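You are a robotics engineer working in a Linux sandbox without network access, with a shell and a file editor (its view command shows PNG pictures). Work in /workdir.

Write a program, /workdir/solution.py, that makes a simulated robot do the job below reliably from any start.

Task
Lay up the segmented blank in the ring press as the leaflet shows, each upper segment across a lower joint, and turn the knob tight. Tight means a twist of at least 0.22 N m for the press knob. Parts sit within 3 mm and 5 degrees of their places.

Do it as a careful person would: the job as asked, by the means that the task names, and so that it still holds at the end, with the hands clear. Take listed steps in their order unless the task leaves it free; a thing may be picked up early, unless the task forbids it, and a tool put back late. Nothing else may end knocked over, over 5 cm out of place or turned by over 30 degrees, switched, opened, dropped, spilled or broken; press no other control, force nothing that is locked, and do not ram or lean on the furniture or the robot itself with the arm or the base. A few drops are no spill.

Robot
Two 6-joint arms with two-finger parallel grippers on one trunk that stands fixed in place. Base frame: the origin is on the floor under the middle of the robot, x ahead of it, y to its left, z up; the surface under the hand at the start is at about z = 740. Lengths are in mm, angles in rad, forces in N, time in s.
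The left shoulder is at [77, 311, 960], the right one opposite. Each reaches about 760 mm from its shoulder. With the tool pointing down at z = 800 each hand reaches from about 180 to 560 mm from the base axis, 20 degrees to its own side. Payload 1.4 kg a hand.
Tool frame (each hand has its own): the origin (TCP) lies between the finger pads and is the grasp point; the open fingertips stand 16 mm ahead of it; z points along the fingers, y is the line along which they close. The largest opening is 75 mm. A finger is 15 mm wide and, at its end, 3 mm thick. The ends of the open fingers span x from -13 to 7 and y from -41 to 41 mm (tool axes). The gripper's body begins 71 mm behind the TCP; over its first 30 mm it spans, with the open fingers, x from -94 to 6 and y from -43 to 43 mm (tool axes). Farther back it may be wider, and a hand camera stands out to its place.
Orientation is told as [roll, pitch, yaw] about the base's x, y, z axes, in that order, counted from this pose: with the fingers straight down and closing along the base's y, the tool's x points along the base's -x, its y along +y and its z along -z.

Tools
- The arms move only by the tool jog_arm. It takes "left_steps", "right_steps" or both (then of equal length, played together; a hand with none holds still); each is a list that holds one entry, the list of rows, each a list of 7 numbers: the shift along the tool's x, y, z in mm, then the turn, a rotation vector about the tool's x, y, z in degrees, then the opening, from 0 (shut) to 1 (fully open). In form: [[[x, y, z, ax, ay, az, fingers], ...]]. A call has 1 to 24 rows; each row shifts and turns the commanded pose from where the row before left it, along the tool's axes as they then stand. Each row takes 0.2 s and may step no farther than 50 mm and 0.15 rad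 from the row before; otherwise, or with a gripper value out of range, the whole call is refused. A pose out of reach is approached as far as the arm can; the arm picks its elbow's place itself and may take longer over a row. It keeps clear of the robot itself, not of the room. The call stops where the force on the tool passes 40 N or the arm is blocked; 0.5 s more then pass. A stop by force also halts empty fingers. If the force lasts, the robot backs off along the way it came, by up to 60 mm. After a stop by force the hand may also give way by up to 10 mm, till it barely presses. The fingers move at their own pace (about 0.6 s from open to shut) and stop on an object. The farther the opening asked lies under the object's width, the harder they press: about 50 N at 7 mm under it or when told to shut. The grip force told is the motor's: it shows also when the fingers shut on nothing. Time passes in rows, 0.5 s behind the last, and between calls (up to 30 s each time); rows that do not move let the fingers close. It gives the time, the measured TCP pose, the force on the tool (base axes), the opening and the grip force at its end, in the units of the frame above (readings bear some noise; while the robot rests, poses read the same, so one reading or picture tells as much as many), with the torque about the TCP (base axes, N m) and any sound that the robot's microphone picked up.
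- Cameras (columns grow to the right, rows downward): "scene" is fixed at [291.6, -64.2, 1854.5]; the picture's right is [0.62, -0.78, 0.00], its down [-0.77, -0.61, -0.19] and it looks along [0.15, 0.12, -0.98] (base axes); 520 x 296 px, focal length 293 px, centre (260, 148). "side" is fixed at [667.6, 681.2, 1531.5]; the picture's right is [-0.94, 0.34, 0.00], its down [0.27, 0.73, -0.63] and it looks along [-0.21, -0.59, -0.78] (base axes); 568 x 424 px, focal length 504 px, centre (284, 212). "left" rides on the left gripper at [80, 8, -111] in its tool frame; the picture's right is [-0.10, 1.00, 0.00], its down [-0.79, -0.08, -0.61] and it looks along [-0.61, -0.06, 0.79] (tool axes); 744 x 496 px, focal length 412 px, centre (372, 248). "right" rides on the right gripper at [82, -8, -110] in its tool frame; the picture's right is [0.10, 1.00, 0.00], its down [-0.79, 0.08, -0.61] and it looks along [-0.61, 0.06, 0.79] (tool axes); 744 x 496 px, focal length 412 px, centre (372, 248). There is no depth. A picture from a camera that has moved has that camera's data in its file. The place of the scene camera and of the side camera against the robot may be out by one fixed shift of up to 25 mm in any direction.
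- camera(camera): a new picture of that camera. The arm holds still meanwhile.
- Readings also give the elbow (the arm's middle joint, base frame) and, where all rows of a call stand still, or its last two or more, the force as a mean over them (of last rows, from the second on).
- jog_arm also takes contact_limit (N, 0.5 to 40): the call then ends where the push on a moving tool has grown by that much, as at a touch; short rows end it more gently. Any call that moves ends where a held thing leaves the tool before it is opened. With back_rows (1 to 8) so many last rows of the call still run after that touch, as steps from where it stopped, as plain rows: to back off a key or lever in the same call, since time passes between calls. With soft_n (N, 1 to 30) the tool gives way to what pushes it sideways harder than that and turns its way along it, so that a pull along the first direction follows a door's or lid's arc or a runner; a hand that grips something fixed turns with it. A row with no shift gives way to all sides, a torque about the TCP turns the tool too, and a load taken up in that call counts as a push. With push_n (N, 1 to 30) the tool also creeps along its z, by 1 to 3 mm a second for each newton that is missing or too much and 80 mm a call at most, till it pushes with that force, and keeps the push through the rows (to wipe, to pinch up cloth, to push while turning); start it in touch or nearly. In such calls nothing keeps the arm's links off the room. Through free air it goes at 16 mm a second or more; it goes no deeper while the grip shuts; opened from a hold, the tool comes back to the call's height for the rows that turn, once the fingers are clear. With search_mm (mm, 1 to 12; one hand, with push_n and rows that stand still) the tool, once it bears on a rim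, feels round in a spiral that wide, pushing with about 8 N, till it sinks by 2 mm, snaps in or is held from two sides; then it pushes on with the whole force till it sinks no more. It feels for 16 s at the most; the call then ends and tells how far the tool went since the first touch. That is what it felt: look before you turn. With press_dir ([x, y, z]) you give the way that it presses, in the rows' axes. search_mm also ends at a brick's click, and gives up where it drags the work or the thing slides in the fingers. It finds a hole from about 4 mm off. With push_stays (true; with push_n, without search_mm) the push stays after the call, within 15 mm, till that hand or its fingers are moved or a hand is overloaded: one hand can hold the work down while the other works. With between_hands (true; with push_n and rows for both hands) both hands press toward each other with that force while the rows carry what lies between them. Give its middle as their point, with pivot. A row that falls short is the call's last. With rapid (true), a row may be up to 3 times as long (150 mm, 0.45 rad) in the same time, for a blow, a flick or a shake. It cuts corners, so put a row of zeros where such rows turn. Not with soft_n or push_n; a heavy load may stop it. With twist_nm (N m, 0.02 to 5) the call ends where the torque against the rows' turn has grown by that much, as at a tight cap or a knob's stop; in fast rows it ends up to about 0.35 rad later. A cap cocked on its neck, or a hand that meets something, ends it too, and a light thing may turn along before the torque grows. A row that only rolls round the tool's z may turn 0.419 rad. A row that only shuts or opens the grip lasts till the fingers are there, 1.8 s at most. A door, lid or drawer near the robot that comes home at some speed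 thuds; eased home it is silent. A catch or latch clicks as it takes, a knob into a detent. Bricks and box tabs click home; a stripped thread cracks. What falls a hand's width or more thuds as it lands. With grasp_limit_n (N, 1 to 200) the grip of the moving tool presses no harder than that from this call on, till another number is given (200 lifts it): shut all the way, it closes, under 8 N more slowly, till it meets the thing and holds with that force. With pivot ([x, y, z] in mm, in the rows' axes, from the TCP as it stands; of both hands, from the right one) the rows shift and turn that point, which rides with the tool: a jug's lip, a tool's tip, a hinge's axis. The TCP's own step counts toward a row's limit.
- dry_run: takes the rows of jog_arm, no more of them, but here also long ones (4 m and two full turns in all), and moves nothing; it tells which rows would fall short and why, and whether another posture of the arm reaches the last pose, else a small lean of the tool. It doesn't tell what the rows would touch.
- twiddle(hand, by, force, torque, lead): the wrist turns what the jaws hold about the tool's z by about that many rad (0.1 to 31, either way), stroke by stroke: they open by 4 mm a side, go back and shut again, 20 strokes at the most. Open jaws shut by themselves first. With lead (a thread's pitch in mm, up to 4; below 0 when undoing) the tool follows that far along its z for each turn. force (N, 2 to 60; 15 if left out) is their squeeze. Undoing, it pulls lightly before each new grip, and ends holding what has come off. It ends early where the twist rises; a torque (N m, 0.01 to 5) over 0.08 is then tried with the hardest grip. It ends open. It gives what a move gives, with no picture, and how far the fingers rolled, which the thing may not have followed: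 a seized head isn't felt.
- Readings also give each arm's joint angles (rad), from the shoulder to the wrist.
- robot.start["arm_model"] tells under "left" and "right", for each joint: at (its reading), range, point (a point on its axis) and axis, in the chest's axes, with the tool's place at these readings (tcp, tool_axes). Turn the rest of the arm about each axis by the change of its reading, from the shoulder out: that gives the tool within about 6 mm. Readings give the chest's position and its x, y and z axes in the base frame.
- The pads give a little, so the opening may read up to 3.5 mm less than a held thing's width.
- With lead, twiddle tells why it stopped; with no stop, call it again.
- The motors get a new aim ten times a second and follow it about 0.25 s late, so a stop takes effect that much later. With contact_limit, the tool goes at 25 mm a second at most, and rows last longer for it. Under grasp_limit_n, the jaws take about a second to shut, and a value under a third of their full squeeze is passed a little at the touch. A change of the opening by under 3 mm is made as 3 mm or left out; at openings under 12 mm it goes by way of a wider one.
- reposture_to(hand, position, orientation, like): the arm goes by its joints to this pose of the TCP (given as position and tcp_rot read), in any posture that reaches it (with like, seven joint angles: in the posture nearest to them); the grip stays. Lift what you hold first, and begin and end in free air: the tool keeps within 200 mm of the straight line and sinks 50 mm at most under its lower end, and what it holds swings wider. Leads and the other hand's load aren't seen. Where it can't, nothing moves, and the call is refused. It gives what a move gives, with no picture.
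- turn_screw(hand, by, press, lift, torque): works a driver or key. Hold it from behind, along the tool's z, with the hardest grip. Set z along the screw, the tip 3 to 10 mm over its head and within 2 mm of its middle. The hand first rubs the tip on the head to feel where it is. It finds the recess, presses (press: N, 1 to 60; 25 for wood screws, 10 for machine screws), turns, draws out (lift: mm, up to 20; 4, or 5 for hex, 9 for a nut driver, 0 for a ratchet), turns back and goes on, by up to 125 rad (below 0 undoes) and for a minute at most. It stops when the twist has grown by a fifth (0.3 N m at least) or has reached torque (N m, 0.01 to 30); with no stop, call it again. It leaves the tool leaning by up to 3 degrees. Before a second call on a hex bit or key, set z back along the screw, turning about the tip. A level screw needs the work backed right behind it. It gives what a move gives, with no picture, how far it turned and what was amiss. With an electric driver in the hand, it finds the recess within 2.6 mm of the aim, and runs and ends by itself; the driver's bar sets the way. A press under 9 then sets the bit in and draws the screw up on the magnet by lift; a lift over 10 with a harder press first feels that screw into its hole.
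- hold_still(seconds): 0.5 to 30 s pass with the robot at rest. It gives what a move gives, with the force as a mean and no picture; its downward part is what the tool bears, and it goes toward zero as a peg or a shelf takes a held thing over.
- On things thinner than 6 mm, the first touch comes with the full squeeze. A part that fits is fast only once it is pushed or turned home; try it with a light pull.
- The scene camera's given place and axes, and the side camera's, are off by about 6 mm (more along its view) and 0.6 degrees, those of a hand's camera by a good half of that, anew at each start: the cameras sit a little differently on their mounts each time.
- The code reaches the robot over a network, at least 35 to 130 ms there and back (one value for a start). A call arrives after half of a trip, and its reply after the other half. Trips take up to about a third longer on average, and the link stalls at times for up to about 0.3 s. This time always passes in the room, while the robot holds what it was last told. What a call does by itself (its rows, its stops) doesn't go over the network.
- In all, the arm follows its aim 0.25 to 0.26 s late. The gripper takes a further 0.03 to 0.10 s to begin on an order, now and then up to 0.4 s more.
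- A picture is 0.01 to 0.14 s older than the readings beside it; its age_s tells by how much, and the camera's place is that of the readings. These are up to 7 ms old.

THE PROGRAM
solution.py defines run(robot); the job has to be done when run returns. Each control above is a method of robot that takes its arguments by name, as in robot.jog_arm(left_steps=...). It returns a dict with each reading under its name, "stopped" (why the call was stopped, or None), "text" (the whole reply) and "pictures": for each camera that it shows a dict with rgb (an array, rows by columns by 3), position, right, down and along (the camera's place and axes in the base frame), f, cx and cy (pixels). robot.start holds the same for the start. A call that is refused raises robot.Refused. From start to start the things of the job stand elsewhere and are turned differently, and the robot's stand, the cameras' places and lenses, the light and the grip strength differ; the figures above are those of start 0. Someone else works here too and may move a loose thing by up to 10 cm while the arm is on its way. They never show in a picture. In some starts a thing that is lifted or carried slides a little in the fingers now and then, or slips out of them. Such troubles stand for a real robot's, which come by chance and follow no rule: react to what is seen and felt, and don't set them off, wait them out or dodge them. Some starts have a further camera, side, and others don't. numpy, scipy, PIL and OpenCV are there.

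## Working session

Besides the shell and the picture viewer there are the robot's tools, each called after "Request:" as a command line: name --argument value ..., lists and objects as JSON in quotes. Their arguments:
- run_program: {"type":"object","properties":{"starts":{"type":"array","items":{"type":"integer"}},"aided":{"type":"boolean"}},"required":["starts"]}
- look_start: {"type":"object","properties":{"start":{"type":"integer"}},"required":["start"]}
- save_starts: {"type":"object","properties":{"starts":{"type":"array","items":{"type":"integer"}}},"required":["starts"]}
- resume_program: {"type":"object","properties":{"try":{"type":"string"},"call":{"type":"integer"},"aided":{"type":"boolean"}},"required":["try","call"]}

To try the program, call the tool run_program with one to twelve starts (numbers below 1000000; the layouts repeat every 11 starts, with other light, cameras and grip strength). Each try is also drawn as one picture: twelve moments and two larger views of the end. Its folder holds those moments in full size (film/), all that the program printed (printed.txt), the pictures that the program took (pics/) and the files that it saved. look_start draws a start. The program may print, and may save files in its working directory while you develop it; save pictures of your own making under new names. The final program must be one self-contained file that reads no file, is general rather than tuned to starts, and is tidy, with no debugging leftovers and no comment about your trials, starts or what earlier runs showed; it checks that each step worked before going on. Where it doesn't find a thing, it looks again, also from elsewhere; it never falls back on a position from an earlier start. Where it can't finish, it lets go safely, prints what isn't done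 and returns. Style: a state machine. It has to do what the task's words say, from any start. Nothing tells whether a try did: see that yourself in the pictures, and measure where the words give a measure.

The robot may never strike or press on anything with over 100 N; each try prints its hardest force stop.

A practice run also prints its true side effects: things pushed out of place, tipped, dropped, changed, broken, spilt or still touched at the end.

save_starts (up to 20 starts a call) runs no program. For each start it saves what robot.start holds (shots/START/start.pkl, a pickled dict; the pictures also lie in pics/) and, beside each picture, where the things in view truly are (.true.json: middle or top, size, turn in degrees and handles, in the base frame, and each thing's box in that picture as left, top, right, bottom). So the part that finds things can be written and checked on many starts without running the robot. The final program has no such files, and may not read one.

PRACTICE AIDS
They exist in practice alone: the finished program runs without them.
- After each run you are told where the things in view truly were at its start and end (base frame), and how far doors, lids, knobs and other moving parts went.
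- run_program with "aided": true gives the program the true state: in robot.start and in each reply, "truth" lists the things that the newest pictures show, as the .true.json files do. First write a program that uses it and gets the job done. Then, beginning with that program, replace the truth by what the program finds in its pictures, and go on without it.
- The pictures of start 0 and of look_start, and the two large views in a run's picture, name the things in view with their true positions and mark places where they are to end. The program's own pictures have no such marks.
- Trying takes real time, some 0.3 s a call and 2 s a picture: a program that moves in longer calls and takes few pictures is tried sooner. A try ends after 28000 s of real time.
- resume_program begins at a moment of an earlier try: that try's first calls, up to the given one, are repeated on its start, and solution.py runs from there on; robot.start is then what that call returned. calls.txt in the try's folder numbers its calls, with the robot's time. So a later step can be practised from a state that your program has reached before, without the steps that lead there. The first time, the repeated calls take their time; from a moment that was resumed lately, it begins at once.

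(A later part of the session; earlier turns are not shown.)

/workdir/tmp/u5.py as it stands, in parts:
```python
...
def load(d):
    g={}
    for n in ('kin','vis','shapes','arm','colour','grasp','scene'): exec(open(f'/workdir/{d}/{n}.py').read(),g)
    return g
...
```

```bash
cd /workdir; grep -B5 -A12 "fingers missed" runs/021_start31/log.txt | grep -E "pick|at grasp|width|TROUBLE|refit" | cut -c1-130; for s in 22 23 24 25 26 27 28 29 30 31 32; do echo $s $(grep -A1 "at grasp" runs/021_start$s/log.txt | grep width | awk '{print $4}' | head -12) ; done
```

```text
[195 367s] state pick
[195 367s] pick wal [390. 380. 758.] left 11 4
[198 375s] refit q0.63 s1.00 d[ 2.1  2.4  8.8  6.8 -1.5  2.6]
[199 378s] at grasp [ 0.4  0.3 -1.6 -0.4  0.   0.1]
[200 379s] width 0.00
[200 379s] TROUBLE the fingers missed the walnut segment
[207 392s] state pick
[207 392s] pick wal [345.  48. 751.] left 6 4
[212 405s] refit q0.88 s1.00 d[-0.1 -0.3 -0.2 -0.2 -0.2 -0. ]
[214 409s] at grasp [ 0.1 -0.2 -1.1 -0.5  1.1  0.6]
[215 410s] width 26.90
[248 460s] state pick
[248 460s] pick wal [ 301. -254.  750.] right 16 7
[252 467s] refit q0.92 s1.00 d[ 2.4 -3.3 -0.6 -2.2  0.1 -0.1]
[253 470s] at grasp [-0.4 -1.8  0.3  0.6 -0.   0.2]
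[254 472s] width 21.10
[254 472s] TROUBLE the fingers missed the walnut segment
[263 487s] state pick
[263 487s] pick wal [ 301. -251.  754.] right 34 None
[266 495s] refit q0.73 s1.00 d[-6.9  6.8  3.1 -1.1  0.3 -2.2]
[268 496s] refit q0.75 s1.00 d[ 0.5 -0.1 -0.1  0.1  0.1 -2.9]
[269 499s] at grasp [-0.1  0.9 -0.1 -0.3 -0.1 -0. ]
[270 500s] width 20.50
[377 664s] state pick
[377 664s] pick map [530. 372. 767.] left 14 11
[381 674s] refit q0.53 s0.91 d[ 1.  -1.9  1.6 -1.8 -2.8 -1.6]
[383 678s] at grasp [-0.1 -0.5 -0.3 -1.2 -0.9  0.5]
[384 679s] width 0.00
[384 679s] TROUBLE the fingers missed the maple segment
[948 1644s] state pick
[948 1644s] pick pad [494.  36. 780.] left 35 None
[951 1650s] refit q0.57 s0.96 d[ 5.1 -1.6  2.8 -9.4 -2.2 -2.4]
[952 1653s] at grasp [-0.6 -0.   0.7  0.5 -0.2 -0.2]
[953 1654s] width 29.10
[953 1654s] TROUBLE the fingers missed the padauk segment
[959 1669s] TROUBLE the padauk segment on the press cannot be grasped
22 27.10 7.40 20.90 26.90 26.90 26.90 27.10 26.90 27.40 27.60 27.60 26.90
23 27.00 7.40 27.00 27.00 27.00 27.00 27.00 27.00 48.80 27.00 27.00 27.00
24 26.90 26.90 7.40 27.10 26.90 26.90 26.90 26.90 26.70 26.90 26.90 27.10
25 27.20 7.20 21.10 27.20 27.20 27.20 27.20 27.00 27.20 27.20 27.20 27.00
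26 27.10 27.10 27.10 7.30 27.30 27.10 27.10 27.10 27.10 27.10 27.10 27.10
27 7.40 27.00 27.00 27.40 27.10 27.00 27.00 27.00 27.10 27.00 27.00 27.00
28 27.00 27.00 7.20 27.20 27.00 27.00 27.00 27.60 27.00 27.00 48.80 27.00
29 27.00 7.30 27.00 27.00 27.00 27.00 27.00 27.00 27.00 27.00 27.00 27.00
30 26.90 27.00 7.40 49.00 35.50 21.00 27.00 27.00 26.90 27.00 27.00 27.00
31 27.20 27.20 7.40 26.90 27.20 27.20 26.90 0.00 26.90 26.90 21.10 20.50
32 26.90 26.90 27.10 7.30 49.00 26.90 26.90 27.10 26.90 27.10 26.90 27.10
```

```bash
cd /workdir; ls shots | head -30 | tr '\n' ' '; python3 - <<'E'
import json,glob
seen={}
for f in glob.glob('/workdir/shots/9/pics/*.true.json'):
    d=json.load(open(f))
    for t in (d if isinstance(d,list) else d.get('things',d)):
        seen[json.dumps({k:v for k,v in t.items() if k not in('box',)})[:150]]=1
for k in sorted(seen): print(k)
E
grep -E "^\[(19|20|21|37|38|39|40|41)[0-9] " runs/021_start31/log.txt | grep -E "pick |SEARCH|TROUBLE" | cut -c1-120
```

```text
0 1 10 11 12 13 14 15 16 17 18 19 2 3 4 5 6 7 8 9 {"name": "maple segment", "centre": [530.0, 370.0, 760.0], "size": [54.0, 28.0, 22.0], "yaw": -129.0, "tilt": 0, "foot_top_z": [749.0, 771.0]}
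{"name": "maple segment", "centre": [604.0, 395.0, 760.0], "size": [54.0, 28.0, 22.0], "yaw": -32.0, "tilt": 0, "foot_top_z": [749.0, 771.0]}
{"name": "maple segment", "centre": [667.0, 165.0, 760.0], "size": [54.0, 28.0, 22.0], "yaw": 177.0, "tilt": 0, "foot_top_z": [749.0, 771.0]}
{"name": "maple segment", "centre": [714.0, 70.0, 760.0], "size": [54.0, 28.0, 22.0], "yaw": 79.0, "tilt": 0, "foot_top_z": [749.0, 771.0]}
{"name": "padauk segment", "centre": [525.0, -240.0, 760.0], "size": [54.0, 28.0, 22.0], "yaw": -90.0, "tilt": 0, "foot_top_z": [749.0, 771.0]}
{"name": "padauk segment", "centre": [608.0, -126.0, 760.0], "size": [54.0, 28.0, 22.0], "yaw": 18.0, "tilt": 0, "foot_top_z": [749.0, 771.0]}
{"name": "padauk segment", "centre": [693.0, -179.0, 760.0], "size": [54.0, 28.0, 22.0], "yaw": 40.0, "tilt": 0, "foot_top_z": [749.0, 771.0]}
{"name": "ring press", "centre": [570.0, 0.0, 796.0], "size": [176.0, 176.0, 94.0], "yaw": -90.0, "tilt": 0, "foot_top_z": [749.0, 843.0]}
{"name": "walnut segment", "centre": [298.0, -251.0, 751.0], "size": [54.0, 28.0, 22.0], "yaw": 106.0, "tilt": 0, "foot_top_z": [740.0, 762.0]}
{"name": "walnut segment", "centre": [358.0, -58.0, 751.0], "size": [54.0, 28.0, 22.0], "yaw": 113.0, "tilt": 0, "foot_top_z": [740.0, 762.0]}
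{"name": "walnut segment", "centre": [391.0, 375.0, 755.0], "size": [54.0, 28.0, 22.0], "yaw": -131.0, "tilt": 13, "foot_top_z": [737.0, 772.0]}
{"name": "walnut segment", "centre": [416.0, 270.0, 760.0], "size": [54.0, 28.0, 22.0], "yaw": -69.0, "tilt": 0, "foot_top_z": [749.0, 771.0]}
{"name": "walnut segment", "centre": [424.0, 101.0, 760.0], "size": [54.0, 28.0, 22.0], "yaw": 113.0, "tilt": 0, "foot_top_z": [749.0, 771.0]}
{"name": "walnut segment", "centre": [424.0, 23.0, 760.0], "size": [54.0, 28.0, 22.0], "yaw": 30.0, "tilt": 0, "foot_top_z": [749.0, 771.0]}
{"name": "walnut segment", "centre": [437.0, -253.0, 760.0], "size": [54.0, 28.0, 22.0], "yaw": 170.0, "tilt": 0, "foot_top_z": [749.0, 771.0]}
{"name": "walnut segment", "centre": [500.0, -140.0, 760.0], "size": [54.0, 28.0, 22.0], "yaw": 123.0, "tilt": 0, "foot_top_z": [749.0, 771.0]}
[195 367s] pick wal [390. 380. 758.] left 11 4
[200 379s] TROUBLE the fingers missed the walnut segment
[207 392s] pick wal [345.  48. 751.] left 6 4
[377 664s] pick map [530. 372. 767.] left 14 11
[384 679s] TROUBLE the fingers missed the maple segment
[396 706s] pick map [605. 400. 759.] left 6 10
[416 733s] pick map [670. 168. 759.] left 18 11
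```

```bash
cd /workdir; for s in 23 25 24 29 32; do echo == $s; awk '/state start_knob/{p=1} /STROKES/{p=0} p' runs/021_start$s/log.txt | grep -E "KNOB|TWIST|TROUBLE|state|hold" | cut -c1-120 | head -34; done
```

```text
== 23
[844 1350s] state start_knob
[850 1362s] hold [ 1.8 -0.3 -2.2 -1.   0.7  0.3] [-3.0, -0.2, 1.3, 0.7, -0.5, -0.0]
[854 1366s] hold [ 1.8 -0.5 -2.3 -0.9  1.  -0.4] [-3.2, 0.3, 1.4, 0.6, -0.7, 0.1]
[858 1372s] hold [ 1.7 -0.6 -2.3 -0.9  0.9 -1.7] [-3.3, 0.6, 1.4, 0.6, -0.6, 0.2]
[862 1377s] hold [ 1.6 -0.8 -2.3 -1.   0.8 -2.9] [-3.2, 0.9, 1.4, 0.7, -0.5, 0.4]
[866 1380s] hold [ 1.4 -1.  -2.4 -0.9  0.7 -4. ] [-3.2, 1.3, 1.4, 0.6, -0.5, 0.5]
[871 1388s] hold [ 1.2 -1.2 -2.5 -0.6 -0.4 -1.6] [-1.8, 1.5, 1.4, 0.4, 0.3, 0.2]
[873 1391s] KNOB [ 1.4 -1.   1.6  0.1  0.2  0.2]
[875 1396s] KNOB [  1.5  -1.2   1.3  -1.2   1.5 -58.5]
[877 1398s] KNOB [  1.3  -1.2   1.3  -1.1   1.6 -58.4]
[880 1404s] state choose
[880 1404s] state tighten
== 25
[755 1174s] state start_knob
[760 1182s] hold [ 1.1 -1.6  3.9 -0.2 -0.   0.1] [-1.5, 2.2, -2.2, 0.1, 0.0, -0.0]
[762 1183s] hold [-0.3 -0.1  0.   0.3  0.5 -0.6] [0.1, 0.3, 0.0, -0.2, -0.3, 0.1]
[764 1186s] KNOB [ 1.  -0.1  3.3  0.1 -0.4 -0.4]
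[766 1190s] KNOB [  4.6  -1.5   3.5   1.2  -0.8 -60.5]
[768 1193s] KNOB [  4.4  -1.5   7.5   0.9  -1.  -60.5]
[773 1209s] hold [-1.   3.3  4.   0.   0.5  0.1] [1.1, -4.6, -2.2, -0.0, -0.3, -0.0]
[777 1214s] hold [-2.6 -1.8 -0.5 -0.2 -0.5  3. ] [3.9, 2.6, 0.3, 0.1, 0.4, -0.4]
[781 1218s] hold [-2.7 -1.8 -0.5  0.3 -0.3  1.1] [3.9, 2.9, 0.3, -0.2, 0.2, -0.1]
[785 1221s] hold [-2.6 -1.9 -0.3  0.4 -0.2  0.8] [3.8, 3.0, 0.2, -0.3, 0.1, -0.1]
[789 1224s] hold [-2.7 -1.9 -0.4  0.3 -0.2  0.8] [3.9, 2.9, 0.2, -0.2, 0.1, -0.1]
[793 1227s] hold [-2.6 -1.8 -0.5  0.3 -0.2  1. ] [3.8, 2.8, 0.3, -0.2, 0.1, -0.1]
[795 1230s] KNOB [-2.7 -1.8  2.9  0.2  0.2 -0.3]
[797 1234s] KNOB [ -3.9  -0.1   2.3   0.4  -0.7 -59.5]
[799 1237s] KNOB [ -3.9  -0.1   2.4   0.   -0.6 -59.6]
[804 1253s] hold [ 0.   5.4  5.5  2.  -0.4 -0. ] [0.2, -6.5, -3.0, -1.3, 0.3, 0.0]
[807 1256s] hold [-0.  -0.1  0.5  0.6 -0.6  2.4] [0.2, 0.5, -0.3, -0.4, 0.4, -0.3]
[809 1259s] KNOB [ 0.4  0.1  3.5  0.5 -0.1 -0.6]
[811 1264s] KNOB [  2.9  -1.    3.9   1.6  -0.7 -60.8]
[813 1266s] KNOB [  0.9  -1.    9.6   1.1  -0.1 -60.8]
[818 1283s] hold [-1.4  4.4  5.   0.3  0.2  0.2] [1.8, -6.1, -2.8, -0.2, -0.1, -0.0]
[822 1287s] hold [-0.6 -2.8  1.  -1.6 -0.3  4.6] [0.9, 3.1, -0.6, 1.1, 0.2, -0.6]
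[825 1290s] hold [ 0.3 -0.6  1.1 -1.  -0.7  6. ] [-0.3, 0.5, -0.6, 0.7, 0.5, -0.8]
[827 1294s] KNOB [ 1.9  0.7  3.5 -0.1 -0.6 -0.3]
[829 1299s] KNOB [  4.9  -1.9   3.8   0.7  -1.2 -60.3]
[831 1301s] KNOB [  5.6  -1.9  10.    0.5  -1.6 -60.3]
[836 1317s] hold [ 0.3  2.3  4.4 -0.   0.2  0. ] [-0.6, -3.3, -2.4, 0.0, -0.1, -0.0]
[839 1320s] hold [ 0.1 -1.  -0.4 -1.1  0.4  1.2] [-0.5, 0.8, 0.2, 0.7, -0.3, -0.1]
[841 1323s] KNOB [ 1.9 -0.3  3.5 -0.4 -0.8 -0.3]
[843 1328s] KNOB [  5.6  -3.4   3.7   0.5  -1.1 -60.2]
[845 1331s] KNOB [  5.3  -3.5   8.9   0.3  -1.3 -60.2]
[846 1333s] TROUBLE the knob does not take the thread
[846 1333s] state recover
[846 1333s] state put_back
== 24
[1493 2221s] state start_knob
[1498 2228s] hold [-2.  -0.4  4.2  0.1  0.2 -0.3] [2.7, 0.6, -2.3, -0.1, -0.2, 0.0]
[1501 2231s] hold [ 0.3  0.1  1.5 -0.2 -0.4  1.1] [-0.3, -0.1, -0.8, 0.2, 0.3, -0.1]
[1503 2234s] KNOB [-1.9  1.5  2.1  0.  -1.2  0.6]
[1505 2240s] KNOB [ -0.6   3.4   2.   -1.2  -1.6 -58.9]
[1507 2242s] KNOB [ -0.8   3.8   2.1  -1.2  -1.3 -58.9]
[1512 2260s] hold [-2.9  1.7 -1.5 -0.3 -0.7  0.6] [4.5, -2.6, 0.9, 0.2, 0.5, -0.1]
[1516 2264s] hold [-2.   1.6 -1.1  0.2 -1.3 -1.1] [3.5, -2.3, 0.7, -0.1, 0.9, 0.1]
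[1520 2269s] hold [-1.1 -1.3  0.5  0.2 -0.9 -2.9] [2.0, 1.7, -0.3, -0.1, 0.6, 0.4]
[1522 2270s] hold [ 0.  -0.4  0.5  0.4 -0.9 -3.2] [0.4, 0.3, -0.3, -0.2, 0.6, 0.4]
[1524 2274s] KNOB [-2.1  1.   3.   0.5  0.7 -0.9]
[1526 2279s] KNOB [ -1.2   3.4   2.3  -0.5  -0.6 -60. ]
[1528 2281s] KNOB [ -1.3   3.6   2.4  -0.8  -0.6 -59.7]
[1533 2298s] hold [ 1.9  2.5  3.8  0.6 -1.9  0.3] [-1.7, -3.2, -2.0, -0.4, 1.3, -0.0]
[1535 2300s] hold [-0.5 -1.1  0.3 -0.9 -1.2  2.6] [1.4, 1.3, -0.1, 0.6, 0.8, -0.3]
[1539 2304s] hold [-1.5  2.2 -0.7  0.7 -1.1  0.3] [2.7, -2.7, 0.5, -0.5, 0.7, -0.0]
[1543 2308s] hold [-1.7  2.  -1.2 -0.2 -0.7  0.6] [2.7, -3.0, 0.7, 0.2, 0.4, -0.1]
[1547 2312s] hold [-1.8  2.  -1.1  0.3 -0.6 -0.6] [2.9, -2.8, 0.7, -0.2, 0.4, 0.1]
[1551 2315s] hold [-1.8  2.1 -1.2  0.3 -0.6 -0.6] [2.9, -2.9, 0.7, -0.2, 0.4, 0.1]
[1553 2318s] KNOB [-1.9  1.9  2.9  0.6 -0.4 -0.6]
[1555 2322s] KNOB [ -0.6   4.    2.2  -1.1  -0.9 -59.6]
[1557 2325s] KNOB [ -0.7   3.9   2.2  -1.4  -0.7 -59.3]
[1562 2342s] hold [ 0.4  2.2  3.4  1.2 -1.2 -0.4] [0.1, -2.5, -1.8, -0.8, 0.8, 0.0]
[1564 2344s] hold [ 0.7 -0.4  0.5  0.2 -1.2  2. ] [-0.3, 0.9, -0.2, -0.1, 0.8, -0.2]
[1566 2347s] KNOB [ 1.2 -3.3  3.2 -0.2 -1.3 -0.5]
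[1568 2352s] KNOB [  0.1  -8.5   0.4  -1.4  -2.2 -61.1]
[1570 2354s] KNOB [ -0.6  -7.4   3.2  -1.3  -1.8 -61.2]
[1575 2371s] hold [0.8 3.  3.7 0.8 0.5 0.1] [-1.4, -3.8, -2.1, -0.6, -0.3, -0.0]
[1578 2374s] hold [-0.4 -0.   1.7 -0.6  0.9  3. ] [-0.0, -0.0, -1.0, 0.4, -0.6, -0.4]
[1580 2377s] KNOB [ 2.4 -2.2  3.3 -0.5 -0.2 -0.4]
[1582 2382s] KNOB [  0.6  -7.3   3.2  -1.2  -1.2 -60.6]
[1584 2384s] KNOB [  0.8  -7.5   9.6  -1.3  -1.2 -60.8]
[1585 2386s] TROUBLE the knob does not take the thread
[1585 2386s] state recover
== 29
[632 1044s] state start_knob
[637 1051s] hold [-2.6  0.7 -0.4  0.2  0.7 -0.3] [3.3, -0.9, 0.2, -0.1, -0.5, 0.0]
[641 1056s] hold [-2.2  0.5 -1.2 -0.1 -0.2  0.4] [3.2, -0.8, 0.7, 0.1, 0.1, -0.1]
[645 1060s] hold [-2.1  0.5 -1.2  0.3 -0.3 -0.8] [3.1, -0.6, 0.7, -0.2, 0.2, 0.1]
[649 1064s] hold [-1.9  0.  -1.6 -0.6 -0.5  2.2] [3.1, -0.3, 0.9, 0.4, 0.3, -0.3]
[653 1069s] hold [-1.9  0.3 -1.8 -0.2 -0.7  1.3] [3.1, -0.4, 1.0, 0.1, 0.4, -0.2]
[657 1073s] hold [-2.   0.3 -1.2  0.4 -0.7 -0.7] [3.2, -0.3, 0.7, -0.3, 0.5, 0.1]
[659 1075s] KNOB [-2.1  0.1  2.3  0.2 -0.1 -0. ]
[661 1081s] KNOB [ -1.5   2.1   2.1  -0.3  -0.4 -59. ]
[663 1083s] KNOB [ -1.6   2.3   2.2  -0.2  -0.3 -59. ]
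[668 1099s] hold [-0.5  4.7  8.   0.3  0.1  0.3] [0.6, -6.5, -4.5, -0.2, -0.1, -0.0]
[672 1104s] hold [-2.3  0.4 -1.6 -0.3  0.1  0.6] [3.3, -0.7, 0.9, 0.2, -0.1, -0.1]
[676 1109s] hold [-2.3  0.3 -1.7 -0.4 -0.3  2.2] [3.4, -0.4, 0.9, 0.2, 0.2, -0.3]
[680 1115s] hold [-2.3  0.4 -1.7 -0.5 -0.7  2. ] [3.7, -0.7, 1.0, 0.3, 0.4, -0.3]
[684 1120s] hold [-2.2  0.4 -1.8 -0.2 -0.6 -1.1] [3.4, -0.8, 1.0, 0.2, 0.4, 0.1]
[688 1124s] hold [-2.1  0.5 -1.8 -0.2 -0.5 -2. ] [3.3, -0.9, 1.0, 0.1, 0.4, 0.2]
[690 1127s] KNOB [-2.   0.4  2.2 -0.2 -0.1  0.3]
[692 1132s] KNOB [ -1.1   2.2   2.1  -0.1  -0.2 -59.3]
[694 1134s] KNOB [ -1.2   2.4   2.2  -0.1   0.  -59.2]
[699 1151s] hold [-0.2  1.6  2.   0.5  0.2  0.1] [0.2, -2.0, -1.1, -0.3, -0.1, -0.0]
[702 1154s] hold [0.  0.1 0.9 0.3 0.3 0.3] [-0.2, -0.0, -0.5, -0.2, -0.2, -0.0]
[704 1158s] KNOB [-1.6  0.3  2.6  0.1  0.5 -0.4]
[706 1162s] KNOB [ -1.    2.1   2.3  -0.1  -0.2 -59.8]
[708 1165s] KNOB [ -0.9   2.1   2.3  -0.1   0.3 -59.7]
[713 1181s] hold [-1.7  5.2  1.6  0.8  0.2  0.3] [2.3, -7.0, -0.9, -0.5, -0.2, -0.0]
[717 1186s] hold [-1.5 -2.2  1.7 -0.4  0.6 -1.9] [1.7, 2.7, -0.9, 0.2, -0.4, 0.2]
[721 1191s] hold [-1.4  0.1 -1.6  0.  -0.   0.1] [2.1, -0.1, 0.9, -0.0, 0.0, -0.0]
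[725 1195s] hold [-1.2  0.5  0.3  0.  -0.5  0.6] [2.0, -0.6, -0.1, -0.0, 0.4, -0.1]
[728 1198s] hold [ 0.1  0.2  0.7 -0.8 -0.8  2.9] [0.4, -0.5, -0.4, 0.5, 0.6, -0.4]
[730 1201s] KNOB [-1.8 -0.1  2.5  0.5 -0.1 -0.6]
[732 1207s] KNOB [ -1.3   2.    2.4   0.1  -0.2 -59.9]
[734 1209s] KNOB [ -1.2   2.    2.3   0.1   0.  -59.8]
[739 1226s] hold [ 3.2  4.2  5.3  0.1 -1.2  0.8] [-4.0, -6.0, -2.9, -0.1, 0.8, -0.1]
[743 1229s] hold [ 1.8 -1.  -0.6 -0.7 -0.4  1. ] [-2.4, 1.1, 0.3, 0.5, 0.3, -0.1]
== 32
[969 1496s] state start_knob
[974 1505s] hold [-1.9  0.   0.5  0.3  0.5 -0.3] [2.5, 0.2, -0.2, -0.2, -0.4, 0.0]
[978 1509s] hold [ 0.7  0.7 -0.9 -0.2 -0.3  1. ] [-0.9, -1.3, 0.5, 0.2, 0.2, -0.1]
[980 1511s] hold [-0.5 -0.3 -1.5 -0.7  0.   1.2] [0.7, -0.2, 0.8, 0.5, -0.0, -0.2]
[982 1514s] KNOB [ 0.6 -0.5 -1.8 -0.2 -0.2  0. ]
[984 1519s] KNOB [  1.2   0.3  -2.   -0.3  -1.7 -60. ]
[986 1521s] KNOB [  1.1   0.4   1.6  -0.2  -1.6 -60.1]
[991 1538s] hold [-3.6 -2.9  3.3  0.2  0.7 -0.3] [4.8, 4.3, -1.8, -0.1, -0.4, 0.0]
[994 1542s] hold [ 0.2  0.2 -2.1  0.1 -0.6  2. ] [-0.1, -0.6, 1.1, -0.1, 0.4, -0.2]
[996 1545s] KNOB [-0.6 -1.4 -1.9  0.  -0.3  0.1]
[998 1550s] KNOB [  2.7   0.6  -2.   -0.3  -1.8 -59.9]
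[1000 1553s] KNOB [  1.6   2.8   2.1  -0.1  -1.4 -60. ]
[1005 1569s] hold [-2.6 -4.1  2.9 -0.2  0.4  0.1] [3.5, 5.8, -1.6, 0.1, -0.3, -0.0]
[1007 1571s] hold [-0.2 -0.1 -1.5  0.5 -0.4  1.4] [0.4, 0.1, 0.8, -0.3, 0.3, -0.2]
[1009 1575s] KNOB [-1.   0.7 -1.9  0.3 -0.4  0.1]
[1011 1580s] KNOB [ -0.3   2.2  -2.   -0.   -2.  -59.8]
[1013 1583s] KNOB [ -1.1   3.7   1.4   0.2  -1.8 -59.8]
[1018 1599s] hold [-2.1 -2.1  3.8  0.   0.3  0. ] [2.9, 3.0, -2.1, -0.0, -0.2, -0.0]
[1020 1601s] hold [-0.7  0.3 -1.4  0.6  0.   0.7] [1.0, -0.3, 0.8, -0.4, -0.0, -0.1]
[1022 1605s] KNOB [ 1.3  0.1 -1.8 -0.  -0.2 -0.2]
[1024 1610s] KNOB [  3.1   4.   -2.   -0.2  -1.6 -60.2]
[1026 1612s] KNOB [  1.7   6.4   2.    0.   -1.3 -60.2]
[1031 1629s] hold [-2.8 -2.7  3.3 -0.1  0.5  0.1] [3.8, 3.8, -1.8, 0.1, -0.3, -0.0]
[1033 1631s] hold [-1.1 -0.2 -0.1  0.5 -0.2  0.6] [1.6, 0.4, 0.0, -0.3, 0.1, -0.1]
[1037 1635s] hold [-0.3  0.  -1.9 -0.9 -0.6  2.6] [0.7, -0.9, 1.0, 0.6, 0.4, -0.3]
[1039 1639s] KNOB [-0.9  0.9 -1.8  0.3 -0.3  0.1]
[1041 1643s] KNOB [  1.2   3.2  -2.1  -0.2  -2.  -59.9]
[1043 1646s] KNOB [  0.9   3.7   1.9  -0.1  -1.9 -59.9]
[1044 1648s] TROUBLE the knob does not take the thread
[1044 1648s] state recover
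[1045 1650s] state put_back
[1052 1661s] TROUBLE the knob is not where it was
[1052 1661s] state recover
[1053 1664s] state look_again
```

```bash
cd /workdir; cat tmp/sv.py | head -30; cat tmp/rp.py; python3 tmp/sv.py 021_start29:659,661 021_start32:982,984 021_start25:795 021_start28:831 cols=3 sc=1 crop=380,130,780,480
```

```text
import sys,cv2;sys.path.insert(0,'/workdir/tmp')
from plot import grid
# sv.py run:call ... [crop=x0,y0,x1,y1] [sc=..]
crop=(258,150,858,600);sc=1;cols=2;ims=[]
for a in sys.argv[1:]:
    if a.startswith('crop='): crop=tuple(map(int,a[5:].split(',')))
    elif a.startswith('sc='): sc=float(a[3:])
    elif a.startswith('cols='): cols=int(a[5:])
    else:
        r,ks=a.split(':')
        for k in ks.split(','):
            im=cv2.imread(f'/workdir/runs/{r}/v{int(k):04d}.jpg')[crop[1]:crop[3],crop[0]:crop[2]]
            im=(255*(im/255.)**.75).astype('uint8');im=cv2.resize(im,None,fx=sc,fy=sc,interpolation=cv2.INTER_AREA);cv2.putText(im,f'{r[-6:]}:{k}',(4,16),0,.5,(0,255,255));ims.append(im)
grid(ims,cols)
import sys;sys.path.insert(0,'/workdir/tmp')
from dev import *
use('kin','vis','shapes','arm','colour','grasp','scene','plan','choose','skills','job')
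exec(open('/workdir/tmp/harness.py').read())
def LOG(*a): pass
class R0:
    Refused=Exception
    def __init__(s,st): s.start=st
def state(run,k):
    f=f'/workdir/runs/{run}/state{k}.pkl';return begin(R0(pickle.load(open(f,'rb'))['start']),f)
def states(run): return sorted(int(os.path.basename(f)[5:-4]) for f in glob.glob(f'/workdir/runs/{run}/state*.pkl'))
def view_of(W,run,k,width=0.0):
    name,f=callpics(run)[k];pic=load_pic(f);S=W.scene;a=S.arms[name=='right'];o=S.other(a)
    a.joints=a.told.inverse(camera_pose(pic)@inv(a.told_mount));a.width=width
    o.joints=o.kin.inverse(tool_pose((290,470*o.side,950),35*o.side,10))
    return S.view(a,pic)
def nm(t): return '%s(%d,%d)'%(t.kind.name[:3],*t.p[:2])
def draw(im,view,things,sc=1,col=(0,255,0)):
    for t in things:
        o=Outline(view,t.shape,t.T,[],4.0)
        if len(o): dots(im,o.seen_at(t.T)[0],sc,col)
    return im[ WARN:0@0.055] global loadsave.cpp:275 findDecoder imread_('/workdir/runs/021_start28/v0831.jpg'): can't open/read file: check file path/integrity
Traceback (most recent call last):
  File "/workdir/tmp/sv.py", line 12, in <module>
    im=cv2.imread(f'/workdir/runs/{r}/v{int(k):04d}.jpg')[crop[1]:crop[3],crop[0]:crop[2]]
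       ~~~~~~~~~~~~~~~~~~~~~~~~~~~~~~~~~~~~~~~~~~~~~~~~~~^^^^^^^^^^^^^^^^^^^^^^^^^^^^^^^^^
TypeError: 'NoneType' object is not subscriptable
```

View /workdir/tmp/m.png

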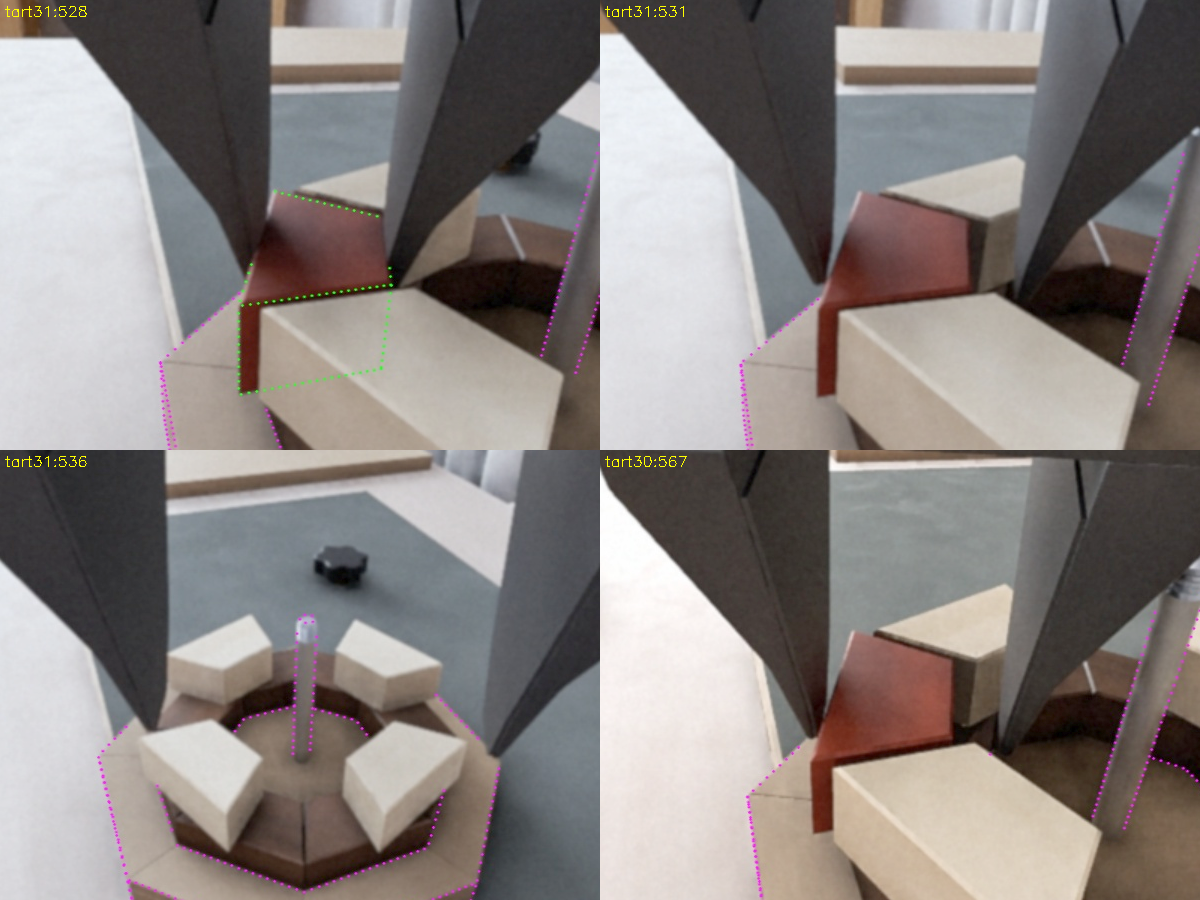

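```bash
cd /workdir; ls runs/021_start28/v08[23]*| tr '\n' ' '; K=$(ls runs/021_start28/v082* | head -1 | sed 's/.*v0//;s/.jpg//'); python3 tmp/sv.py 021_start29:659,661 021_start32:982,984 021_start25:795 021_start28:$K cols=3 sc=1.1 crop=380,130,780,480
```

```text
runs/021_start28/v0820.jpg runs/021_start28/v0827.jpg runs/021_start28/v0834.jpg 
```

View /workdir/tmp/m.png

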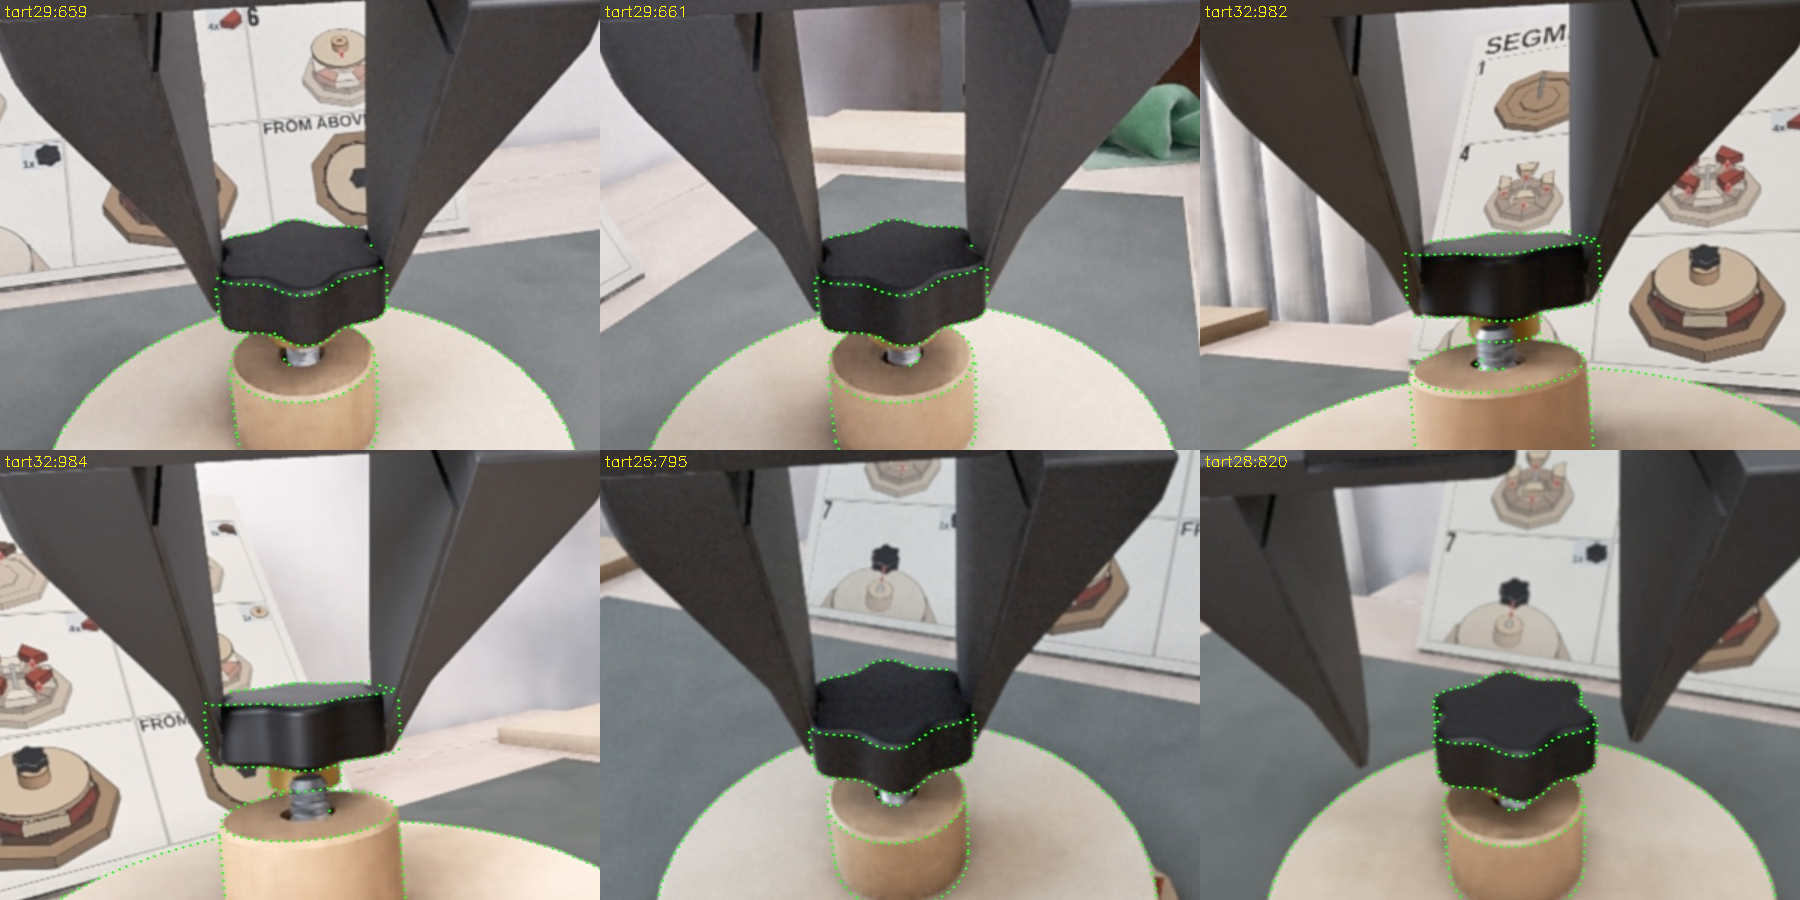

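```bash
cd /workdir; for s in 32 29 25 24 23 28; do echo == $s; grep -m1 -A13 "pick kno" runs/021_start$s/log.txt | grep -vE "state|plate|hold" | cut -c1-110; done; sed -n 1,291p src/vis.py | sed -n 95,291p
```

```text
== 32
[956 1474s] pick kno [684. 407. 750.] left 9 18
[960 1484s] refit q0.74 s1.00 d[-4.2 -2.1  0.5  0.   0.4  0.2]
[962 1486s] refit q0.74 s1.00 d[-0.1  1.8  0.1  0.2 -0.1 -0.2]
[966 1493s] at grasp [ 1.9  0.4  0.   0.4 -0.1 -0.2]
[967 1494s] width 35.40
[969 1496s] held q0.63 s0.95 d[-15.9   1.    3.1  -0.    3.   -0.3]
[972 1503s] held q0.64 s0.95 d[-0.2  0.  -0.   0.1  0.1  0. ]
[974 1505s] held q0.62 s0.96 d[-0.1 -0.   0.  -0.   0.   0.1]
[978 1509s] held q0.62 s0.96 d[-0.1  0.   0.  -0.1 -0.1  0. ]
== 29
[622 1024s] pick kno [533. 270. 750.] left 7 18
[627 1037s] refit q0.73 s1.00 d[-0.7  1.6  1.4  0.7  0.3  0.7]
[629 1040s] at grasp [-0.2  0.7 -1.2  1.1  1.4 -0.3]
[630 1042s] width 35.40
[632 1044s] held q0.79 s0.82 d[-1.7  0.3  0.4  0.7 -0.7  0.1]
[635 1049s] held q0.75 s0.83 d[ 0.  -0.1  0.2 -0.7 -0.2 -0. ]
[637 1051s] held q0.76 s0.83 d[ 0.  -0.1 -0.  -0.1  0.  -0.1]
[641 1056s] held q0.72 s0.82 d[ 0.1 -0.   0.  -0.1 -0.5 -0.1]
== 25
[746 1155s] pick kno [519. 561. 742.] left 16 18
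[750 1167s] refit q0.66 s1.00 d[-1.2 -3.6  2.2 -0.6  1.2 -0.2]
[752 1170s] at grasp [-1.2 -0.8 -0.6  0.5  0.2 -0.4]
[753 1172s] width 35.30
[755 1174s] held q0.72 s0.81 d[-0.4 -0.5  0.4  0.5 -0.4 -0.2]
[758 1180s] held q0.77 s0.82 d[-0.   0.  -0.  -0.   0.1  0. ]
[760 1182s] held q0.78 s0.81 d[-0.  -0.   0.  -0.   0.1  0.1]
[762 1183s] held q0.73 s0.81 d[ 0.1 -0.   0.  -0.  -0.2 -0.3]
== 24
[1484 2203s] pick kno [670. 387. 750.] left 8 18
[1488 2213s] refit q0.79 s1.00 d[-1.4 -1.1  2.4  0.6 -0.5  0.6]
[1490 2217s] at grasp [ 0.6  0.2 -0.4  0.1 -0.1 -0.2]
[1491 2219s] width 35.40
[1493 2221s] held q0.71 s0.81 d[-1.2  0.3  0.3  0.2 -0.8 -0.2]
[1496 2226s] held q0.68 s0.81 d[ 0.1 -0.1 -0.  -0.1 -0.  -0.3]
[1498 2228s] held q0.65 s0.82 d[-0.1  0.  -0.   0.1  0.1 -0.2]
[1501 2231s] held q0.65 s0.82 d[-0.1 -0.   0.   0.   0.  -0.2]
== 23
[835 1333s] pick kno [590. 247. 749.] left 48 18
[839 1342s] refit q0.76 s1.00 d[-0.2  0.3  0.4 -0.3 -0.4  0.7]
[841 1347s] at grasp [ 0.6  0.6 -1.3 -0.8  1.8  0.4]
[842 1348s] width 35.10
[844 1350s] held q0.67 s0.78 d[-0.4 -0.4 -0.7 -0.4  1.4 -0.2]
[848 1358s] held q0.68 s0.78 d[-0.   0.1 -0.   0.2 -0.2  0. ]
[850 1362s] held q0.71 s0.77 d[-0.2 -0.1  0.2 -1.   1.1  0.1]
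[854 1366s] held q0.71 s0.79 d[-0.1 -0.2 -0.1 -0.   0.2 -0. ]
== 28
[678 1082s] pick kno [682. 324. 749.] left 9 18
[682 1092s] refit q0.74 s1.00 d[-1.2 -0.2  0.8  1.2 -0.8 -0.2]
[684 1096s] at grasp [ 0.7  0.6 -1.1  0.4  0.3 -0.1]
[685 1098s] width 35.30
[687 1100s] held q0.61 s0.84 d[-0.9  0.   0.2 -0.1 -1.  -0.3]
[690 1105s] held q0.59 s0.83 d[-0.3 -0.   0.1 -0.2  0.1 -0. ]
[692 1107s] held q0.59 s0.83 d[-0.1 -0.   0.  -0.1  0.1  0. ]
[696 1112s] held q0.56 s0.86 d[-0.2  0.  -0.   0.3  0.7 -0. ]

    def __init__(self, picture, T, blockers=()):
        self.T, self.blockers = T, list(blockers)
        self.f = picture["f"]
        self.centre = np.array([picture["cx"], picture["cy"]]) - 0.5
        self.smooth = cv2.GaussianBlur(np.asarray(picture["rgb"], np.float32), (0, 0), 0.7)
        self.size = np.array(self.smooth.shape[1::-1])
        self.maps = None

    @property
    def eye(self):
        return self.T[:3, 3]

    def pixels(self, cam_pts):
        return cam_pts[..., :2] / np.maximum(cam_pts[..., 2:], 1e-3) * self.f + self.centre

    def project(self, pts):
        return self.pixels(apply(inv(self.T), pts))

    def rays(self, uv):
        d = (np.asarray(uv, float) - self.centre) / self.f
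        return np.concatenate([d, np.ones(d.shape[:-1] + (1,))], -1) @ self.T[:3, :3].T

    def on_plane(self, uv, z):
        d = self.rays(uv)
        return self.eye + d * ((z - self.eye[2]) / np.minimum(d[..., 2:], -1e-3))

    def sees(self, pts, others=()):
        uv = self.project(pts)
        seen = ((uv > 3) & (uv < self.size - 4)).all(-1)
        seen[seen] = ~hidden(self.eye, pts[seen], list(others) + self.blockers)
        return seen

    def silhouette(self, solids, T, size, origin=0.0, scale=1.0):
        """The pixels that the solids cover, in a window of the picture."""
        out = np.zeros(size[::-1], np.uint8)
        for s in solids:
            p = apply(inv(self.T) @ T, s.corners)
            if p[:, 2].min() > 10:
                uv = (self.pixels(p) - origin) * scale
                cv2.fillConvexPoly(out, cv2.convexHull(np.round(uv).astype(np.int32)), 1)
        return out

    def mask(self, bodies, grow=0):
        """The pixels that the bodies cover, and those within grow of them."""
        out = np.zeros(self.size[::-1], np.uint8)
        for solids, T, _ in bodies:
            out |= self.silhouette(solids, T, self.size)
        return cv2.dilate(out, np.ones((2 * grow + 1,) * 2, np.uint8)) > 0

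    def slid(self, shape, T, offset):
        """The pose moved across the picture by an offset in pixels."""
        middle = apply(T, shape.middle)
        ray = unit(self.rays(self.project(middle) + offset))
        return shift(self.eye + ray * norm(middle - self.eye) - middle) @ T

    def scale_at(self, spot):
        """Pixels to the millimetre."""
        return self.f / max((spot - self.eye) @ self.T[:3, 2], 20.0)

    @staticmethod
    def sample(image, uv):
        flat = np.asarray(uv, np.float32).reshape(len(uv), -1, 2)
        got = cv2.remap(image, flat[..., 0], flat[..., 1], cv2.INTER_LINEAR, borderMode=cv2.BORDER_REPLICATE)
        return got.reshape(np.shape(uv)[:-1] + image.shape[2:])

    def edge_maps(self):
        """For each direction, how much of an edge there is across it near each pixel (0 to 1)."""
        if self.maps is None:
            shades = np.sqrt(self.smooth + 8.0) * 22.0
            gx = cv2.Sobel(shades, cv2.CV_32F, 1, 0, scale=0.125)
            gy = cv2.Sobel(shades, cv2.CV_32F, 0, 1, scale=0.125)
            mean = np.full((1, 3), 1 / 3, np.float32)
            xx, xy, yy = (cv2.transform(m, mean) for m in (gx * gx, gx * gy, gy * gy))
            self.maps = []
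            for k in range(self.BINS):
                c, s = math.cos(k * math.pi / self.BINS), math.sin(k * math.pi / self.BINS)
                across = c * c * xx + 2 * c * s * xy + s * s * yy
                g = np.sqrt(np.maximum(across - 3.0 * (xx + yy - across), 0))
                self.maps.append(cv2.dilate(g / (g + 4.0), np.ones((3, 3), np.uint8)))
        return self.maps


class Outline:
    """Points along those edges of a shape that a view can see."""

    def __init__(self, view, shape, T, others=(), step=4.0):
        C = inv(view.T) @ T
        eye = inv(C)[:3, 3]
        edges = shape.outline(eye)
        ends = apply(C, edges)
        uv = view.pixels(ends)
        length = np.where(ends[:, :, 2].min(1) > 15, np.minimum(norm(uv[:, 1] - uv[:, 0]) / step, 150), 0)
        marks = np.r_[0, np.cumsum(length)]
        at = np.arange(0.5, marks[-1])
        line = np.searchsorted(marks, at) - 1
        along = edges[line, 1] - edges[line, 0]
        pts = edges[line, 0] + along * ((at - marks[line]) / length[line])[:, None]
        keep = ~hidden(eye, pts, [(shape.solids, np.eye(4), -0.12)])
        self.possible = max(int(keep.sum()), 1)
        keep[keep] = view.sees(apply(T, pts[keep]), others)
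        self.view, self.pts, self.line, self.along = view, pts[keep], line[keep], unit(along[keep])

    def __len__(self):
        return len(self.pts)

    def seen_at(self, T):
        """Pixels, edge normals in the picture, and camera-frame points."""
        C = inv(self.view.T) @ T
        p = apply(C, self.pts)
        uv = self.view.pixels(p)
        d = unit(self.view.pixels(p + 0.1 * self.along @ C[:3, :3].T) - uv)
        return uv, np.c_[-d[:, 1], d[:, 0]], p

    def match(self, T, reach):
        """For each point the offset (px) of the likeliest picture edge within reach, and its strength (0 to 1)."""
        uv, normal, _ = self.seen_at(T)
        steps = np.arange(-math.ceil(reach) - 1.0, math.ceil(reach) + 1.25, 0.5)
        side = np.c_[normal[:, 1], -normal[:, 0]]
        spots = uv[:, None, None] + normal[:, None, None] * steps[None, :, None, None]
        spots = spots + side[:, None, None] * np.array([-1.5, 0.0, 1.5])[None, None, :, None]
        profile = self.view.sample(self.view.smooth, spots).mean(2) + 8.0
        level = profile.mean(1, keepdims=True)
        profile = 5.2 * np.sqrt(level) * (profile / level) ** 2.1  # The lens blurs light, not its code values.
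        g = np.sqrt(((profile[:, 2:] - profile[:, :-2]) ** 2).mean(2))
        a, b, c = g[:, :-2], g[:, 1:-1], g[:, 2:]
        offset = steps[2:-2] + 0.25 * np.clip((a - c) / np.minimum(a - 2 * b + c, -1e-6), -1, 1)
        strength = np.where((b >= a) & (b > c), b * b / (b * b + 10.0), 0.0)
        best = (strength * np.sqrt(b) * np.exp(-1.5 * (offset / reach) ** 2)).argmax(1)
        rows = np.arange(len(uv))
        return offset[rows, best], strength[rows, best]

    def slopes(self, T):
        """How the points move along their normals with a shift and a turn of the shape (its own axes)."""
        uv, normal, p = self.seen_at(T)
        v = self.view
        g = np.c_[normal * v.f, -((uv - v.centre) * normal).sum(1)] / p[:, 2:]
        g = g @ (v.T[:3, :3].T @ T[:3, :3])
        return np.c_[g, np.cross(self.pts, g)]

    def best_shift(self, T, reach):
        """The shift of the outline by up to reach pixels that meets the most edges, and their mean strength."""
        uv, normal, _ = self.seen_at(T)
        maps, (w, h) = self.view.edge_maps(), self.view.size
        bins = np.round(np.arctan2(normal[:, 1], normal[:, 0]) / math.pi * View.BINS).astype(int) % View.BINS
        total = np.zeros((2 * reach + 1, 2 * reach + 1), np.float32)
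        for (u, v), k in zip(np.round(uv).astype(int).tolist(), bins.tolist()):
            u0, u1, v0, v1 = max(u - reach, 0), min(u + reach + 1, w), max(v - reach, 0), min(v + reach + 1, h)
            total[v0 - v + reach:v1 - v + reach, u0 - u + reach:u1 - u + reach] += maps[k][v0:v1, u0:u1]
        v, u = np.unravel_index(total.argmax(), total.shape)
        return np.array([u - reach, v - reach]), total[v, u] / (len(uv) + 4)


class Fit:
    """A pose found from edges: quality is the share of the seen outline that lies on picture edges."""

    def __init__(self, T, quality=0.0, seen=0.0):
        self.T, self.quality, self.seen = T, quality, seen


def belief(T, spread, axes):
    """Information matrix, in the axes of T, of six standard deviations (mm, degrees) in the given axes."""
    A = np.kron(np.eye(2), axes.T @ T[:3, :3]) / (np.array(spread) * np.repeat([1.0, DEG], 3))[:, None]
    return A.T @ A


def refine(view, shape, T, spread, others=(), axes=WORLD, expected=None, reaches=(6, 4.5, 3, 2.2, 1.6, 1.6)):
    """Fits the pose T of a shape to the picture; spread tells how far from the expected pose it may lie."""
    expected = T if expected is None else expected
    prior = belief(expected, spread, axes)
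    for i, reach in enumerate(reaches):
        if i % 2 == 0:
            outline = Outline(view, shape, T, others)
        if len(outline) < 10:
            return Fit(expected)
        offset, strength = outline.match(T, reach)
        J = outline.slopes(T)
        pull, move = difference(T, expected), np.zeros(6)
        for scale in (0.8 * reach, 0.5 * reach, 0.35 * reach):
            w = strength / (1 + ((offset - J @ move) / scale) ** 2) ** 2
            move = np.linalg.solve(J.T @ (J * w[:, None]) + prior, J.T @ (w * offset) + prior @ pull)
        T = nudged(T, move)
    quality = (strength * np.exp(-0.5 * ((offset - J @ move) / 0.7) ** 2)).sum() / (len(outline) + 3)
    return Fit(rigid(T), float(quality), len(outline) / outline.possible)


def search(view, shape, guesses, reach, spread, others=(), axes=WORLD, keep=3):
    """The best fit, starting from each guess shifted across the picture by up to reach pixels."""
    ranked = []
    for guess in guesses:
        outline = Outline(view, shape, guess, others, 7.0)
        if len(outline) >= 6:
            offset, score = outline.best_shift(guess, reach)
            ranked.append((score, view.slid(shape, guess, offset), guess))
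    ranked.sort(key=lambda entry: -entry[0])
    fits = [refine(view, shape, T, spread, others, axes, guess) for _, T, guess in ranked[:keep]]
    return max(fits, key=lambda fit: fit.quality, default=Fit(guesses[0]))
```

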